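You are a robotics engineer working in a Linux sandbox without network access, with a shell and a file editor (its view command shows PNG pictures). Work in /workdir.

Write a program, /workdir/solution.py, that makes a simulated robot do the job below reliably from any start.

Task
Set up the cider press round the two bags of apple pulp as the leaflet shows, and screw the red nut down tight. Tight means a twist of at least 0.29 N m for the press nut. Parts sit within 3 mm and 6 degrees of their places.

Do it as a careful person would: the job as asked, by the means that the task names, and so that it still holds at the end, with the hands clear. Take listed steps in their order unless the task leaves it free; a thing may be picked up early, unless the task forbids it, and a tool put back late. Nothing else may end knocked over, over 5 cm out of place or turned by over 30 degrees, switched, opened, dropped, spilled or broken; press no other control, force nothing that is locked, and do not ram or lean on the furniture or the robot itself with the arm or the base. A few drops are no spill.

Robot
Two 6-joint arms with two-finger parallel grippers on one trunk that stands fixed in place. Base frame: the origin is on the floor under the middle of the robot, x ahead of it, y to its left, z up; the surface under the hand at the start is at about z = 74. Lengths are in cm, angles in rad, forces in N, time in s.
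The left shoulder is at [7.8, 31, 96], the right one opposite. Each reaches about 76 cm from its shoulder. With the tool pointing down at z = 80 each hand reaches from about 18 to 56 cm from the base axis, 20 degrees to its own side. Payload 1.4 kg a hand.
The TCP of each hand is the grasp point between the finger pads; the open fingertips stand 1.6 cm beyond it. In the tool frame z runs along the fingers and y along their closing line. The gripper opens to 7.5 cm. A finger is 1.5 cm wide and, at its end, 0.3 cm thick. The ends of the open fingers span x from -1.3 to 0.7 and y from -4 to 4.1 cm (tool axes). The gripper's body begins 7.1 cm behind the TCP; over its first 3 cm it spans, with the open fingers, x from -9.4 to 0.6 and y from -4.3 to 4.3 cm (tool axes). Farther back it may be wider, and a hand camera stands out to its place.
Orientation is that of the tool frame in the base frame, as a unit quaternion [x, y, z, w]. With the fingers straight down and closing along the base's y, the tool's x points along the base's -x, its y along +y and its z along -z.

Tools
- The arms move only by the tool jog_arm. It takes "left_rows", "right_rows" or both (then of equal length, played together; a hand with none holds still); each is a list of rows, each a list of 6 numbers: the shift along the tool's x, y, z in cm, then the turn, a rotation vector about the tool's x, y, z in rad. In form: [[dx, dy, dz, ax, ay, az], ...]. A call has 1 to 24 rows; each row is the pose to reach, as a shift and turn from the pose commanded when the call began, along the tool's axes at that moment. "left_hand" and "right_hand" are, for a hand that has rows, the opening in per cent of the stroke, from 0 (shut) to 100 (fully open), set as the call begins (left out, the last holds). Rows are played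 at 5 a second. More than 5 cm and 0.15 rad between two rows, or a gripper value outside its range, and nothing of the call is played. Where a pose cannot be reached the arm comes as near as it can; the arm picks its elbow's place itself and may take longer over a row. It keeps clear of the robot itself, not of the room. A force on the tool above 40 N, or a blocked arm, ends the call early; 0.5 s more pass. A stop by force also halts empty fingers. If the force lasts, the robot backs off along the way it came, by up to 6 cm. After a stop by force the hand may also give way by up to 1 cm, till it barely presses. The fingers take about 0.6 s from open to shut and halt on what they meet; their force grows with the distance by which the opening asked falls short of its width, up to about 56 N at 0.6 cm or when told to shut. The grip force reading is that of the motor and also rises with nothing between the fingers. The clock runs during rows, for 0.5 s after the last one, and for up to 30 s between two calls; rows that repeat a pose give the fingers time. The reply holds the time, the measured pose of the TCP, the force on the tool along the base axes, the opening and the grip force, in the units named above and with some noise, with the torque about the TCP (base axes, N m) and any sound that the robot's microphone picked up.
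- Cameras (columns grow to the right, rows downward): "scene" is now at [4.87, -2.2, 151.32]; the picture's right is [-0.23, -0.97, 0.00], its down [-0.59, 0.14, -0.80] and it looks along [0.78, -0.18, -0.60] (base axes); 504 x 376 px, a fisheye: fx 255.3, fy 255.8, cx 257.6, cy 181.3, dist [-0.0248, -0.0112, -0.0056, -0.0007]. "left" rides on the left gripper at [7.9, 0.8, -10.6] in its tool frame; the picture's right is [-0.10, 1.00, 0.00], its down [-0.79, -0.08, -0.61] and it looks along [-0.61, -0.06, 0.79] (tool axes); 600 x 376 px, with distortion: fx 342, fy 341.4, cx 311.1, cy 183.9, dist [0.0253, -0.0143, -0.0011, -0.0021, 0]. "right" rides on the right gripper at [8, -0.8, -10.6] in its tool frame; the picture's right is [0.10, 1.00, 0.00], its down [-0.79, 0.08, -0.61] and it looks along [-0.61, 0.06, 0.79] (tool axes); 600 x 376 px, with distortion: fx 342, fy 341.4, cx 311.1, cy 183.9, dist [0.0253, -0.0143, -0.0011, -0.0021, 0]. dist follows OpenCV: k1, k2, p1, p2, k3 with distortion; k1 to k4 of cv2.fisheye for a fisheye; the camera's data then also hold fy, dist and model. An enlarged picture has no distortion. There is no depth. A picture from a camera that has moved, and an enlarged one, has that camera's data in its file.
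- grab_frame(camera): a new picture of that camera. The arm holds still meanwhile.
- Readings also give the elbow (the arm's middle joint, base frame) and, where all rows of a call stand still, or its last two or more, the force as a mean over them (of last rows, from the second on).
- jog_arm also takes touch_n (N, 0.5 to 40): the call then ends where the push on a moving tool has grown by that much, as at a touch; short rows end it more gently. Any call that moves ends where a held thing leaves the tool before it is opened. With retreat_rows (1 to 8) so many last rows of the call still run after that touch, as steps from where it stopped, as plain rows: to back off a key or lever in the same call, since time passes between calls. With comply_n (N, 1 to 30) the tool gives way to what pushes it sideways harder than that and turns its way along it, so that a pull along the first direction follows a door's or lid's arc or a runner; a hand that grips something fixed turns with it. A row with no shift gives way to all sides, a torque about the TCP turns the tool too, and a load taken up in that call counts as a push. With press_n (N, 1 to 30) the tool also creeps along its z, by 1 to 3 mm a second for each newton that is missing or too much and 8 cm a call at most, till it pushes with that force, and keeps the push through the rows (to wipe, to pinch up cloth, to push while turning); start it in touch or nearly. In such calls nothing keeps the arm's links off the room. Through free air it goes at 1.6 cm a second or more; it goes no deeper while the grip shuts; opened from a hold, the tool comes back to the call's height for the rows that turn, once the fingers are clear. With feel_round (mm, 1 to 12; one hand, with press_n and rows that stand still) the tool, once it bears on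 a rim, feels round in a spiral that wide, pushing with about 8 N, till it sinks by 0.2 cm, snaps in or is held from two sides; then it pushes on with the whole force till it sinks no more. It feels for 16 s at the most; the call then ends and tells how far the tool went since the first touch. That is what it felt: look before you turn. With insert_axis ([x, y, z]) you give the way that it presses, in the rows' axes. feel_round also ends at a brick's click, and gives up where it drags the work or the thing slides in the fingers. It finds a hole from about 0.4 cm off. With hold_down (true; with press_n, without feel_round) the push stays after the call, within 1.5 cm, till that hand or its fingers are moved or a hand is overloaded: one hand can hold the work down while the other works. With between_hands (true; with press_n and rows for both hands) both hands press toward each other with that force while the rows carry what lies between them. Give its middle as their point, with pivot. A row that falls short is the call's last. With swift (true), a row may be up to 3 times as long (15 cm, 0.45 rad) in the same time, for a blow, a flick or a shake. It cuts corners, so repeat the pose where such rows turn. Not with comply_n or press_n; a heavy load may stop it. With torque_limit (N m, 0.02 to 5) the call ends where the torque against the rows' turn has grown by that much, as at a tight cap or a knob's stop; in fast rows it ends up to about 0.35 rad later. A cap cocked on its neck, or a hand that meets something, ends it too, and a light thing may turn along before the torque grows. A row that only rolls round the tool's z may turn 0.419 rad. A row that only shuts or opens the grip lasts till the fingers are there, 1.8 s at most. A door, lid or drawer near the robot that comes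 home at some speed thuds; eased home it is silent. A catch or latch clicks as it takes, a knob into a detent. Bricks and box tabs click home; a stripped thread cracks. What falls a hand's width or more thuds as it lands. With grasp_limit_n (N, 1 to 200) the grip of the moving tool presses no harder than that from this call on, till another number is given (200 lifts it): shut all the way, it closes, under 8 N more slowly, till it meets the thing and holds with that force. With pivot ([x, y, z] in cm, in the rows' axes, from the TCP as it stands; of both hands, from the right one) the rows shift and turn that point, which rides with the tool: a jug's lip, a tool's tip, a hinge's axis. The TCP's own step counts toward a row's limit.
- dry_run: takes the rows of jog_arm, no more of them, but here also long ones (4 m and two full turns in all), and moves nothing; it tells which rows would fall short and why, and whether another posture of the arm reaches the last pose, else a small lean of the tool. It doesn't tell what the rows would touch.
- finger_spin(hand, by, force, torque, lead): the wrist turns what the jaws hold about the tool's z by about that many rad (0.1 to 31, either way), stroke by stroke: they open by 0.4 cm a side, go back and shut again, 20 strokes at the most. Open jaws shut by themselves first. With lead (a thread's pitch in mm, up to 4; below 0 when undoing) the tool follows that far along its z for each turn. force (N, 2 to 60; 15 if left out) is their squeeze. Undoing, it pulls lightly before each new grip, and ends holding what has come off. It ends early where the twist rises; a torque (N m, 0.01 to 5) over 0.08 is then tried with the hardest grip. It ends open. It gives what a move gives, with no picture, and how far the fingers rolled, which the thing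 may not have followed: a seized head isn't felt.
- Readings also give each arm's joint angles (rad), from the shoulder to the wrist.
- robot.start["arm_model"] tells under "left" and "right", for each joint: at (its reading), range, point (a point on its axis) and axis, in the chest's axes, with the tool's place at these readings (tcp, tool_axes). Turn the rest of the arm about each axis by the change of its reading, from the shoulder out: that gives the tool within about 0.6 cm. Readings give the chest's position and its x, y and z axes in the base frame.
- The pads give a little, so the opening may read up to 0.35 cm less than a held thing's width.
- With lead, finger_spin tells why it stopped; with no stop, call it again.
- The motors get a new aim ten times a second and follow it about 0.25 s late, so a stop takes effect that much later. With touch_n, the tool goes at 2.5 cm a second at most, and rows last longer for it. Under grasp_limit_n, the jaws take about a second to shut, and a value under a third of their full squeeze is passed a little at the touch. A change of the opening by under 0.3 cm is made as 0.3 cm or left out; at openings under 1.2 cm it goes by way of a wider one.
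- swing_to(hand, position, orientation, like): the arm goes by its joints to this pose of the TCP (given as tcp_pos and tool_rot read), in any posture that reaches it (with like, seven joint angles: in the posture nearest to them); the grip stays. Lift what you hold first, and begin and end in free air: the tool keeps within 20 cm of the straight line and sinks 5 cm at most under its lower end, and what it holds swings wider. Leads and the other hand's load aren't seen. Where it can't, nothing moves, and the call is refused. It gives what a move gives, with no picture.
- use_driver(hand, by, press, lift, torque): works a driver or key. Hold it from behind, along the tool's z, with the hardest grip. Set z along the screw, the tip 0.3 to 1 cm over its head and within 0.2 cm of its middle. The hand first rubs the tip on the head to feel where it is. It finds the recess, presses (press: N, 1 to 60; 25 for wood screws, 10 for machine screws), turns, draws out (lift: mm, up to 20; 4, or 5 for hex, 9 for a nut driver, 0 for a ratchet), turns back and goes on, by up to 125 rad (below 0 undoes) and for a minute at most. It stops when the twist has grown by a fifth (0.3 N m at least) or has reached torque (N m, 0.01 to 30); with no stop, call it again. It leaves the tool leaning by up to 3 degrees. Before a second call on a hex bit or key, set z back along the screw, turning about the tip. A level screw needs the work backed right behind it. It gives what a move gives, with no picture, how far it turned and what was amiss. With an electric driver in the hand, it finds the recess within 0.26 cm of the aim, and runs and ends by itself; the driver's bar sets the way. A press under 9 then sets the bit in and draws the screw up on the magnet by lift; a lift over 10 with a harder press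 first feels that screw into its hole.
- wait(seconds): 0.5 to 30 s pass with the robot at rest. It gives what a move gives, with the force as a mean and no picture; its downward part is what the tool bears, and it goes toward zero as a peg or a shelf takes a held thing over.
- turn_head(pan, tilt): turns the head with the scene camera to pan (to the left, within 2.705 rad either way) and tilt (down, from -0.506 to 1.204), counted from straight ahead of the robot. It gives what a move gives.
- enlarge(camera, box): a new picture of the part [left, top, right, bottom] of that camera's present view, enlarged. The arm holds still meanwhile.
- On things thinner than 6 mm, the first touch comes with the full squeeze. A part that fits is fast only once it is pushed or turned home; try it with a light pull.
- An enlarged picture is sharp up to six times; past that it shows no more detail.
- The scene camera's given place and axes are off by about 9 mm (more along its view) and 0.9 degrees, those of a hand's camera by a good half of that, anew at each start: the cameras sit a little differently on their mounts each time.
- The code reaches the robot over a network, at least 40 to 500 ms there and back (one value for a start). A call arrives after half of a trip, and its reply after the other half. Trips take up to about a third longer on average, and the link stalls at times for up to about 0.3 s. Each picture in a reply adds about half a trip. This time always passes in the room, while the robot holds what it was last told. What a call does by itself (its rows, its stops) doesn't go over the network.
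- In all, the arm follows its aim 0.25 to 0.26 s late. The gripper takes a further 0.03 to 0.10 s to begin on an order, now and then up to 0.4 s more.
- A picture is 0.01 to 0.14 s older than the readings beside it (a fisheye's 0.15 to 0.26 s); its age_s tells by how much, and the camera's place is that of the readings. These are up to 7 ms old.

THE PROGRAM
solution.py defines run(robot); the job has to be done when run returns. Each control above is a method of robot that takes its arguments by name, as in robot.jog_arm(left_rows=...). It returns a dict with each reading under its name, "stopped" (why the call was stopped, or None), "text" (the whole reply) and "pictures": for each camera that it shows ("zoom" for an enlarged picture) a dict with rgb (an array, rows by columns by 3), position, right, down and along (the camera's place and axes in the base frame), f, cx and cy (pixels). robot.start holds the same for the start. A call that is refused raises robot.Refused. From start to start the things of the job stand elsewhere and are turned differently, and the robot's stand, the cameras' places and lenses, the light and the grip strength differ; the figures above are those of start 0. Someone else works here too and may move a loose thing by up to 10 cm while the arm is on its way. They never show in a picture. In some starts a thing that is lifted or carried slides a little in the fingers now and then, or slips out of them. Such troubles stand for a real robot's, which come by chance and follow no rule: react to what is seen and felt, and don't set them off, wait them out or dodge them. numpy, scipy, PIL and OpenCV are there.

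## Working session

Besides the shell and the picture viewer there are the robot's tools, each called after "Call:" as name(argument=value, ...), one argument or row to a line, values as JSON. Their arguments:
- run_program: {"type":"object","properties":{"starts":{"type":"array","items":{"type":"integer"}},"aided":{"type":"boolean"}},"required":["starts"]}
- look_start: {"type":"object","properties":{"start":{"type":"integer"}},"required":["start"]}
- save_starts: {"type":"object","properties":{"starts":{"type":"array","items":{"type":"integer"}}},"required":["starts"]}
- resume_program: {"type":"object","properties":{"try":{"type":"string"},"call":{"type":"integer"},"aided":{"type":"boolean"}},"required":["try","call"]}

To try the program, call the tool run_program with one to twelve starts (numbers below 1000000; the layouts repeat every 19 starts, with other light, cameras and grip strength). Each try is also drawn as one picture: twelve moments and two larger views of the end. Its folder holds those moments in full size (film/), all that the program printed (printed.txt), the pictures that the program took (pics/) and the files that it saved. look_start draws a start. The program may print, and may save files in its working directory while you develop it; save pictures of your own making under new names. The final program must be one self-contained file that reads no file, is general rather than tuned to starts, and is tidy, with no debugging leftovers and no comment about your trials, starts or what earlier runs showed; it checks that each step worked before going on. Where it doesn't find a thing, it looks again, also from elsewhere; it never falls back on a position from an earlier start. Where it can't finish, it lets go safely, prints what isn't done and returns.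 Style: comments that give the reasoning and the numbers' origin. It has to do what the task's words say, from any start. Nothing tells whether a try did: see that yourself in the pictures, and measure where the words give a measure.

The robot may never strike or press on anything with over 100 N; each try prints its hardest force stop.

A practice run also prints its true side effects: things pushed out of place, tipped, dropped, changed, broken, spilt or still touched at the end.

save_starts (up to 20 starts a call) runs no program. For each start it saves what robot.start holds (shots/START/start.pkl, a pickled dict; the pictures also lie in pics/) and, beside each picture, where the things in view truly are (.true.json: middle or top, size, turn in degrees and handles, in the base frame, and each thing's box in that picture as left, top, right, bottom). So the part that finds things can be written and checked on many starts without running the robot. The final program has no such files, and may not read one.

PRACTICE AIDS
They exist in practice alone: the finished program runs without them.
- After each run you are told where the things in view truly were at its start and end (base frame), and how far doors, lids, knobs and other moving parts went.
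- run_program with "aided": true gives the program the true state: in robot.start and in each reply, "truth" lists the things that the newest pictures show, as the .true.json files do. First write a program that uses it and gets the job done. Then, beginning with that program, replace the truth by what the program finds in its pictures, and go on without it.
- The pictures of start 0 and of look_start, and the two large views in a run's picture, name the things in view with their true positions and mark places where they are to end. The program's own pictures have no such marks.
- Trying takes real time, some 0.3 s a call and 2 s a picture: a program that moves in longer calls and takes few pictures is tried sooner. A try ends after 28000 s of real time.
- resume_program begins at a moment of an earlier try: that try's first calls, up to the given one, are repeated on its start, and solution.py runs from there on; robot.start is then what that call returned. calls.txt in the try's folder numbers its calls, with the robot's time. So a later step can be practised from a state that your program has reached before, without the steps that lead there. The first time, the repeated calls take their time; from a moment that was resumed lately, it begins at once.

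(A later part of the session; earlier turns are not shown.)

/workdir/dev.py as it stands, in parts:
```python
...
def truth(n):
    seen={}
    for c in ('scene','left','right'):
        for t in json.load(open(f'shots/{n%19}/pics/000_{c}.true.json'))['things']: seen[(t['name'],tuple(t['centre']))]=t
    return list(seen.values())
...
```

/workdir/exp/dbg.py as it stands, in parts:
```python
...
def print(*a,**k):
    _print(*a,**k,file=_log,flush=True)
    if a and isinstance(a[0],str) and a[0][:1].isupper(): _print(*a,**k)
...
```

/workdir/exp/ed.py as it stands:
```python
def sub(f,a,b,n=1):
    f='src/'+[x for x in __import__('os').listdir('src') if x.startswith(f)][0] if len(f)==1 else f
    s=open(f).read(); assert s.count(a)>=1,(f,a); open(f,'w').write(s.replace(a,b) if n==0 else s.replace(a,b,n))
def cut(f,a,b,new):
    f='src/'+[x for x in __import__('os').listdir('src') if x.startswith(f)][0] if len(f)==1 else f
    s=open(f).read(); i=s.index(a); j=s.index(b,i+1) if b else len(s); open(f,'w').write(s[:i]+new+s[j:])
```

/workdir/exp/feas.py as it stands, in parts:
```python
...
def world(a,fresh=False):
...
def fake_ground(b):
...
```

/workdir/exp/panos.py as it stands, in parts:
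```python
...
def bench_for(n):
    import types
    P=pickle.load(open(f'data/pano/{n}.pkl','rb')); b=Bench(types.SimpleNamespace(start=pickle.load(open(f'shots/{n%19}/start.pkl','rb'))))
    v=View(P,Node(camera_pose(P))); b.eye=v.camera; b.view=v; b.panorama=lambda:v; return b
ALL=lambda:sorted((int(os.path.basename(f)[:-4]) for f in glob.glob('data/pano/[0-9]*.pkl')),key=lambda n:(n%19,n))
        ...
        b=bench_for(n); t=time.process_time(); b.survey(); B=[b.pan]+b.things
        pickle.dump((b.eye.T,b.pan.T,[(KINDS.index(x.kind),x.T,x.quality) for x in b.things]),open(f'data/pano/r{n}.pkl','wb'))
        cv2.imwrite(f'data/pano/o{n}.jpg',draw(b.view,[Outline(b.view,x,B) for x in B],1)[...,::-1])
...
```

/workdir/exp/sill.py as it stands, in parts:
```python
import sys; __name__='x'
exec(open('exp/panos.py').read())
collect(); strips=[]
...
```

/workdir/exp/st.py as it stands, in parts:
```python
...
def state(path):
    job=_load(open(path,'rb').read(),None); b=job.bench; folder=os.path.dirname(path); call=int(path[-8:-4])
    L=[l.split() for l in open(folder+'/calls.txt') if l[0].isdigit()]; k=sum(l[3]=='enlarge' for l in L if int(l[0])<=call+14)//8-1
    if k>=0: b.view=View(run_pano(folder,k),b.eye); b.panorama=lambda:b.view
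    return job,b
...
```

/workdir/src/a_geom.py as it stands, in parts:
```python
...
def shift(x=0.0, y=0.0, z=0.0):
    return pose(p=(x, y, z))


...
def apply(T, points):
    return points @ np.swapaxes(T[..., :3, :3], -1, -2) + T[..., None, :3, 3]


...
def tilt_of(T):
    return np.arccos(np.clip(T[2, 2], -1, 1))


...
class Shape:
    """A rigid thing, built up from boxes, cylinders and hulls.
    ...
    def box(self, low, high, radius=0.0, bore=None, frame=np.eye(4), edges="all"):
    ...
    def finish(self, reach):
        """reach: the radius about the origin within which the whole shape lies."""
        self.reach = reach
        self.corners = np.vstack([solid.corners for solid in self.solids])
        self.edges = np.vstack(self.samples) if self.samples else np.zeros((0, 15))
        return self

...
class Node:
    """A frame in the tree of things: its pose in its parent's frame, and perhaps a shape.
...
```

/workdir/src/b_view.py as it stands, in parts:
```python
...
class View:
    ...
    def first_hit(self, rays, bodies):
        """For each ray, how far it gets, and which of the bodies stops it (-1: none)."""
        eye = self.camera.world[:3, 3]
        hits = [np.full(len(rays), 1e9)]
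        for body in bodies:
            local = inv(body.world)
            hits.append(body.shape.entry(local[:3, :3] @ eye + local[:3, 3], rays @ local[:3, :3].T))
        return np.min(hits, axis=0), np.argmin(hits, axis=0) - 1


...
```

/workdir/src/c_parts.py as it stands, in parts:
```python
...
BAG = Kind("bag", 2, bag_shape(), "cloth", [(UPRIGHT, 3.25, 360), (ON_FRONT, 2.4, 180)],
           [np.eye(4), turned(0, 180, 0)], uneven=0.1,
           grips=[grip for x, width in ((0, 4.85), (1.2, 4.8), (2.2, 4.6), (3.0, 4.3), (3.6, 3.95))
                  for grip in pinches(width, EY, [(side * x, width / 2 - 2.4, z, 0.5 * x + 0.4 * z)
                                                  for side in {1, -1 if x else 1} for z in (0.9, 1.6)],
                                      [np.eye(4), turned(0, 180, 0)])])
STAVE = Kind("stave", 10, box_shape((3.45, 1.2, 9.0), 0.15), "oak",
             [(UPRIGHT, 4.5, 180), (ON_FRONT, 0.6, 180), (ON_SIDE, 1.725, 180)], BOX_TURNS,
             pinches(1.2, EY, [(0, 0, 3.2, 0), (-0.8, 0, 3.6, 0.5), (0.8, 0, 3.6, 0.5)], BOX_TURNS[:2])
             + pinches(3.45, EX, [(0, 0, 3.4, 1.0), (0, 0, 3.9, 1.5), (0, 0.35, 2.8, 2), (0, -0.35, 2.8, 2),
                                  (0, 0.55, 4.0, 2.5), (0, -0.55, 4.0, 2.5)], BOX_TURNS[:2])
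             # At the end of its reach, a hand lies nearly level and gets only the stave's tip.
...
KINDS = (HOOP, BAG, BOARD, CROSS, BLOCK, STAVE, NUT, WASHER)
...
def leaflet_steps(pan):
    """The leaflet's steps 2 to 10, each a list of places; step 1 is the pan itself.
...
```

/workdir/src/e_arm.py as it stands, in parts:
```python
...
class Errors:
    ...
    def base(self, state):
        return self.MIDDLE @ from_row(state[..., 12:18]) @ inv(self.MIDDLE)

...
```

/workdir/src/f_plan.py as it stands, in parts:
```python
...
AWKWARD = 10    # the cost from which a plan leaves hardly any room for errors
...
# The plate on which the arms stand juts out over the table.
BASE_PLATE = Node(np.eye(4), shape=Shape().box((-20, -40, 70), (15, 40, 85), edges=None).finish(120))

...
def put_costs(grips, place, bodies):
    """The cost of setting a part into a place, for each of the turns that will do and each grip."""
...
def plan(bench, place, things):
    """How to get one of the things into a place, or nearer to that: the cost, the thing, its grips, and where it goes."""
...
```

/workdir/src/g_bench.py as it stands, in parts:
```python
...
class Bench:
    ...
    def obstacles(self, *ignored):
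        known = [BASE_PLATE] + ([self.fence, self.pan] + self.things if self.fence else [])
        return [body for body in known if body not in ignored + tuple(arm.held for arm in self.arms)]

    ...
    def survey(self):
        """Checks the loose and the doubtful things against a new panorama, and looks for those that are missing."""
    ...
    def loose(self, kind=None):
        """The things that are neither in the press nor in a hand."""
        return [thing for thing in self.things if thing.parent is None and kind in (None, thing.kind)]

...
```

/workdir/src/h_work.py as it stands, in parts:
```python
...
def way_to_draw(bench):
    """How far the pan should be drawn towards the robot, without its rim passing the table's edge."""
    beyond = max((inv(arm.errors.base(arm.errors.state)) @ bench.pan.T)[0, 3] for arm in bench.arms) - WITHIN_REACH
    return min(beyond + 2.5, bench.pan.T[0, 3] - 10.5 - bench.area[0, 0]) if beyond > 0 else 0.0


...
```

View /tmp/sill.png

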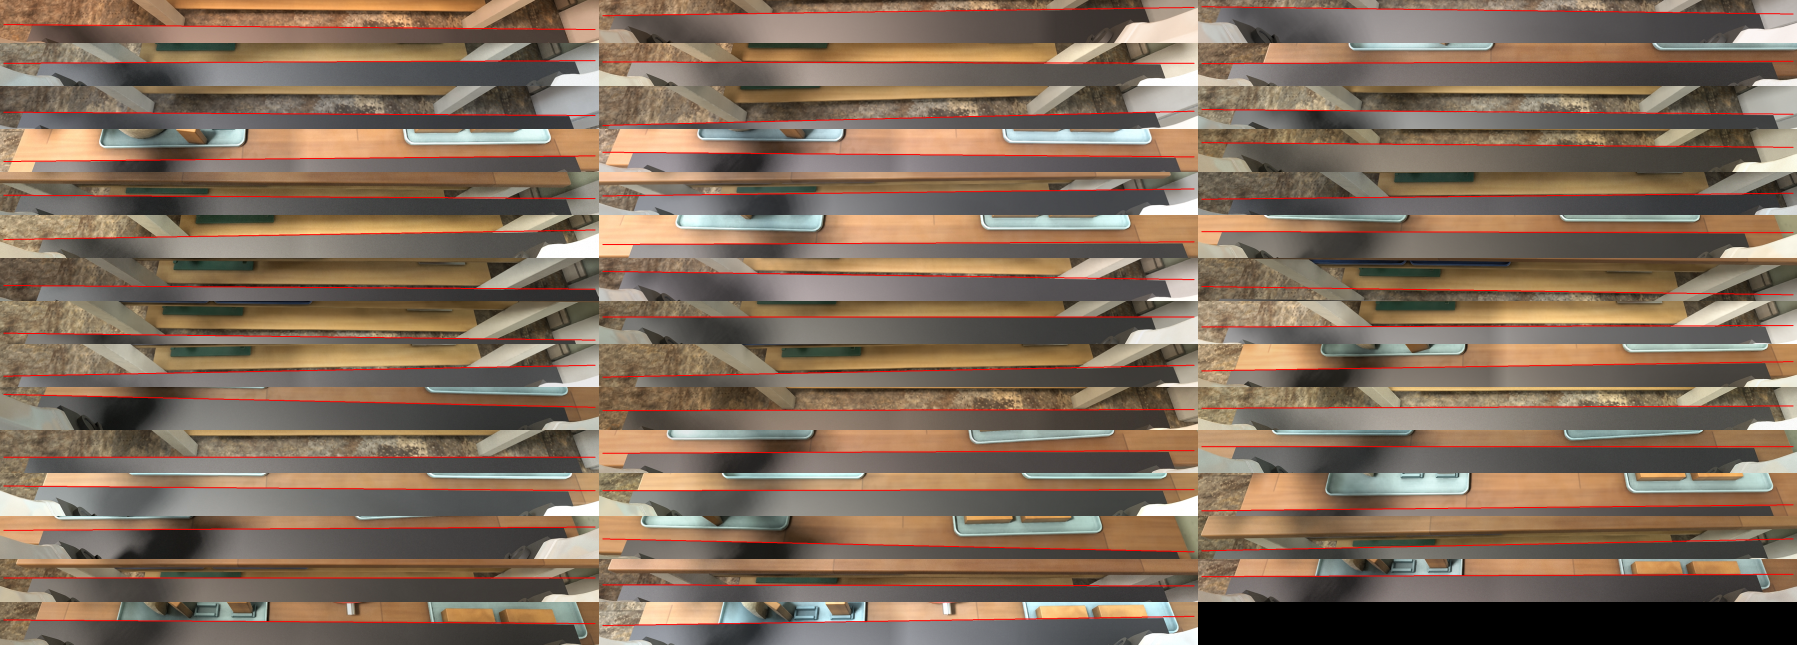

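```bash
cd /workdir; export OMP_NUM_THREADS=1 OPENBLAS_NUM_THREADS=1; sed -i 's/b.view=v; b.panorama=lambda:v; return b/b.view=v; b.panorama=lambda:v; b.eye.sill=find_sill(v); return b/' exp/panos.py; cat exp/feas.py; cat > /tmp/t1.py <<'EOF'
import sys; __name__='x'
exec(open('exp/panos.py').read())
for n in map(int,sys.argv[1:]):
    b=bench_for(n); t=time.process_time(); b.survey()
    print(n,len(b.things),'%.0fs'%(time.process_time()-t),b.pan.T[:2,3],[(x.kind.name,x.T[:3,3].round(1),round(np.degrees(tilt_of(x.T))),round(float(x.quality),2)) for x in b.things if x.T[0,3]<25 or x.quality<.6],flush=True)
    pickle.dump((b.eye.T,b.pan.T,[(KINDS.index(x.kind),x.T,x.quality) for x in b.things]),open(f'data/pano/r{n}.pkl','wb'))
print([(t['name'],t['centre']) for t in truth(18) if t['centre'][0]<25 or 'pan' in t['name']])
EOF
(python3 /tmp/t1.py 94 37 > /tmp/o1 &  python3 /tmp/t1.py 75 > /tmp/o2; wait); cat /tmp/o1 /tmp/o2
```

```text
import glob,types
for f in sorted(glob.glob('src/*.py'))+['dev.py']: exec(open(f).read())
import os
SRC={0:19,3:22,4:23,7:26,8:27,9:28,10:29,12:31,13:32,14:33,15:34,16:35,17:36,18:37,1:'runs/020_start1',2:'runs/025_start40',11:'runs/025_start49',6:'runs/020_start6'}
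SRC.update(json.load(open('data/src.json')) if os.path.exists('data/src.json') else {})
def world(a,fresh=False):
    a=SRC.get(int(a),SRC.get(a))
    if isinstance(a,int): n=a; P=pano(n)[0]
    else: n=int(a.split('start')[-1]); P=run_pano(a)
    rb=types.SimpleNamespace(start=pickle.load(open(f'shots/{n%19}/start.pkl','rb'))); b=Bench(rb)
    v=View(P,Node(camera_pose(P))); b.eye=v.camera; b.view=v; b.panorama=lambda:v; f=f'data/v{n}.pkl'
    if os.path.exists(f) and not fresh:
        eye,pan,th=pickle.load(open(f,'rb')); b.eye.T=eye; b.pan.T=pan; b.pan.doubt=spread(.04,.1); b.things=[Node(T,kind=KINDS[k]) for k,T in th]
        b.fence=find_fence(v,b.pan,b.things)
        pts=np.vstack([apply(t.world,t.kind.points)[:,:2] for t in [b.pan]+b.things]); b.area=np.array([pts.min(0)-2,pts.max(0)+2]); b.area[0,0]=table_edge(v,b.pan,pts[:,0].min())+1
    else:
        b.survey(); pickle.dump((b.eye.T,b.pan.T,[(KINDS.index(t.kind),t.T) for t in b.things]),open(f,'wb'))
    return n,b
def fake_ground(b):
    v0=b.view; home={t:t.world.copy() for t in [b.pan]+b.things}; cache={}
    def ground():
        moved=tuple(t for t in home if gap(home[t],t.world)[0]>0.5)
        if moved not in cache:
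            m=np.zeros(v0.size[::-1],np.uint8)
            for t in moved: cv2.fillConvexPoly(m,cv2.convexHull(np.int32(v0.project(apply(home[t],t.kind.points)))),255)
            m=cv2.dilate(m,np.ones((21,21))); small=cv2.inpaint(v0.rgb[::4,::4].copy(),m[::4,::4].copy(),3,cv2.INPAINT_TELEA)
            big=cv2.resize(cv2.GaussianBlur(small,(0,0),2),tuple(v0.size)); rgb=np.where(m[...,None]>0,big,v0.rgb)
            cache.clear(); cache[moved]=View(dict(rgb=rgb,f=v0.f[0],cx=v0.centre[0],cy=v0.centre[1]),v0.camera); cache[moved].floor=v0.floor
        return Ground(cache[moved],b.obstacles(),b.area)
    b.ground=ground
if __name__=='__main__':
  for a in sys.argv[1:]:
    n,b=world(a); t0=time.time(); out=[]; fake_ground(b); pan=b.pan; x0=pan.T[0,3]
    for step in leaflet_steps(pan):
        for p in sorted(step,key=lambda p:-p.world[0,3]):
            name=p.kind.name[:2]*(p.kind is not STAVE)
            for k in range(3):
                try:
                    c,t,g,to=plan(b,p,b.loose(p.kind))
                    if way_to_draw(b)>1.5 and (p.kind is not BAG or c>AWKWARD): pan.T=shift(-way_to_draw(b))@pan.T; out.append('DRAW'); c,t,g,to=plan(b,p,b.loose(p.kind))
                    if not np.isfinite(c): raise Trouble
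                except (Trouble,ValueError): 
                    t=b.loose(p.kind); B=b.obstacles(); G=[all_grips(a,p.kind) for a in b.arms]
                    out.append(name+':NO[put %s pick %s]'%(np.round([g.plus(put_costs(g,p,B).min(0)).cost for g in G],1),[(x.T[:2,3].round(),np.round([g.plus(pick_costs(g,x,B)).cost for g in G],1)) for x in t]))
                    if t: t[0].parent,t[0].T=pan,p.T
                    break
                turn=put_costs(g,to,b.obstacles(t))[:,0].argmin(); t.parent,t.T=to.base,to.T@to.turns[turn]
                out.append('%s%s%.0f'%(name,g.arm.name[0].upper(),g.cost)+'s%d'%g.skew*(g.skew>0)+('' if to is p else '>(%.0f,%.0f)'%tuple(to.T[:2,3])))
                if to is p: break
    print(n%19,'pan',round(x0),round(pan.T[0,3]),round(pan.T[1,3]),'edge',round(b.area[0,0]-1),len(b.things),'%.0fs'%(time.time()-t0),' '.join(out).replace('array',''),flush=True)
94 20 44s [33.259 -7.477] [('block', array([ 20.8, -41.1,  75.9]), 0, 0.89), ('block', array([ 20.7, -30.1,  75.9]), 0, 0.86), ('stave', array([24.4, 13.2, 78.9]), 0, 0.8), ('stave', array([21.3, 12. , 78.9]), 0, 0.74), ('stave', array([21.1, 23.3, 78.9]), 0, 0.68)]
37 20 44s [ 40.387 -13.16 ] [('block', array([ 20.1, -42.6,  75.9]), 0, 0.9), ('block', array([ 20.1, -31.5,  75.9]), 0, 0.88), ('stave', array([24. , 11.8, 78.9]), 0, 0.83), ('stave', array([20.9, 10.6, 78.9]), 0, 0.8), ('stave', array([20.7, 21.9, 78.9]), 0, 0.69)]
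[('press pan', [32.2, -8.6, 83.8]), ('oak stave', [20.4, 22.3, 78.9]), ('oak stave', [20.5, 11.0, 78.9]), ('oak stave', [23.6, 12.2, 78.9]), ('press block', [19.5, -31.0, 75.9])]
75 20 44s [31.389 -8.762] [('block', array([ 18.4, -31.1,  75.9]), 0, 0.9), ('block', array([ 18.3, -42.2,  75.9]), 0, 0.89), ('stave', array([23. , 12.1, 78.9]), 0, 0.83), ('bag', array([24.5, 27.9, 77.6]), 0, 0.74), ('stave', array([19.8, 10.9, 78.9]), 0, 0.71), ('stave', array([19.8, 22.3, 78.9]), 0, 0.68)]
[('press pan', [32.2, -8.6, 83.8]), ('oak stave', [20.4, 22.3, 78.9]), ('oak stave', [20.5, 11.0, 78.9]), ('oak stave', [23.6, 12.2, 78.9]), ('press block', [19.5, -31.0, 75.9])]
```

```bash
cd /workdir; export OMP_NUM_THREADS=1 OPENBLAS_NUM_THREADS=1; cat > /tmp/e3.py <<'EOF'
exec(open('exp/ed.py').read())
sub('f','''BASE_PLATE = Node(np.eye(4), shape=Shape().box((-20, -40, 70), (15, 40, 85), edges=None).finish(120))''','''BASE_PLATE = Shape().box((-20, -40, 70), (14.3, 40, 85), edges=None).finish(120)''')
sub('f','''    for body in bodies:
        corners = apply(body.world, body.shape.corners)''','''    for body in bodies + [Node(arm.errors.base(arm.errors.state), shape=BASE_PLATE)]:
        corners = apply(body.world, body.shape.corners)''')
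sub('g','''        known = [BASE_PLATE] + ([self.fence, self.pan] + self.things if self.fence else [])''','''        known = [self.fence, self.pan] + self.things if self.fence else []''')
EOF
python3 /tmp/e3.py; grep -n "BASE_PLATE" src/*; cat > exp/feas2.py <<'EOF'
import sys; _a=sys.argv; __name__='x'
exec(open('exp/feas.py').read()); exec(open('exp/panos.py').read())
for n in map(int,_a[1:]):
    b=bench_for(n); b.survey(); T=truth(n); pan=[x for x in T if x['name']=='press pan'][0]
    d=[min((x.T[:2,3]-y['centre'][:2] for y in T if 'stave' in y['name']),key=np.linalg.norm) for x in b.things if x.kind is STAVE]
    for a in b.arms: a.errors.state[12:14]=np.median(d,0)
    t0=time.time(); out=[]; fake_ground(b); pan=b.pan; x0=pan.T[0,3]
    for step in leaflet_steps(pan):
        for p in sorted(step,key=lambda p:-p.world[0,3]):
            name=p.kind.name[:2]*(p.kind is not STAVE)
            for k in range(3):
                c,t,g,to=plan(b,p,b.loose(p.kind))
                if way_to_draw(b)>1.5 and (p.kind is not BAG or c>AWKWARD): pan.T=shift(-way_to_draw(b))@pan.T; out.append('DRAW'); c,t,g,to=plan(b,p,b.loose(p.kind))
                if not np.isfinite(c) or to is None:
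                    out.append(name+':%s%.0f(%.0f,%.0f)'%('ASKEW' if np.isfinite(c) else 'NO',g.cost,*t.T[:2,3])); t.parent,t.T=pan,p.T
                    break
                turn=put_costs(g,to,b.obstacles(t))[:,0].argmin(); t.parent,t.T=to.base,to.T@to.turns[turn]
                out.append('%s%s%.0f'%(name,g.arm.name[0].upper(),g.cost)+('' if to is p else '>(%.0f,%.0f)'%tuple(to.T[:2,3])))
                if to is p: break
    print(n%19,n,'pan',round(x0),round(pan.T[0,3]),round(pan.T[1,3]),len(b.things),'%.0fs'%(time.time()-t0),' '.join(out),flush=True)
EOF
(timeout 560 python3 exp/feas2.py 75 32 34 57 22 > /tmp/o1 2>&1 &  timeout 560 python3 exp/feas2.py 94 89 91 62 29 > /tmp/o2 2>&1; wait); cat /tmp/o1 /tmp/o2
```

```text
src/f_plan.py:14:BASE_PLATE = Shape().box((-20, -40, 70), (14.3, 40, 85), edges=None).finish(120)
src/f_plan.py:30:    for body in bodies + [Node(arm.errors.base(arm.errors.state), shape=BASE_PLATE)]:
18 75 pan 31 31 -9 20 101s baL3>(46,1) baR4 baL4>(45,1) baR3 R1 L1 L1 L0 L0 R3 R4 R1 L1 L3 hoR1 haR2 haR9 blR4>(25,-46) blR2 bl:NOinf(18,-31) drR0 waR1 nuR0
13 32 pan 51 44 -15 20 169s baL2>(38,-1) baR3 baL3>(38,-4) baR4 DRAW R2 L3 L2 L2 R3 R5 R6 L5 R6 :ASKEW12(76,2) hoR1 haR3 haR8 blR4 blR5 drR1 waR4 nuR1
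18 94 pan 33 33 -7 20 103s baL3>(48,3) baR4 baL4>(48,3) baR4 R1 L1 L1 L0 L0 R2 R3 L3 L3 R1 hoR1 haR2 haR9 blR7 bl:ASKEW11(21,-30) drR0 waR1 nuR0
13 89 pan 51 44 -16 20 169s baL2>(37,-2) baR3 baL4>(37,-2) baR4 DRAW R2 L3 L2 L2 R2 R5 R6 L5 R6 :ASKEW12(75,1) hoR1 haR3 haR2>(35,-2) haR3 blR4 blR5 drR1 waR4 nuR1
```

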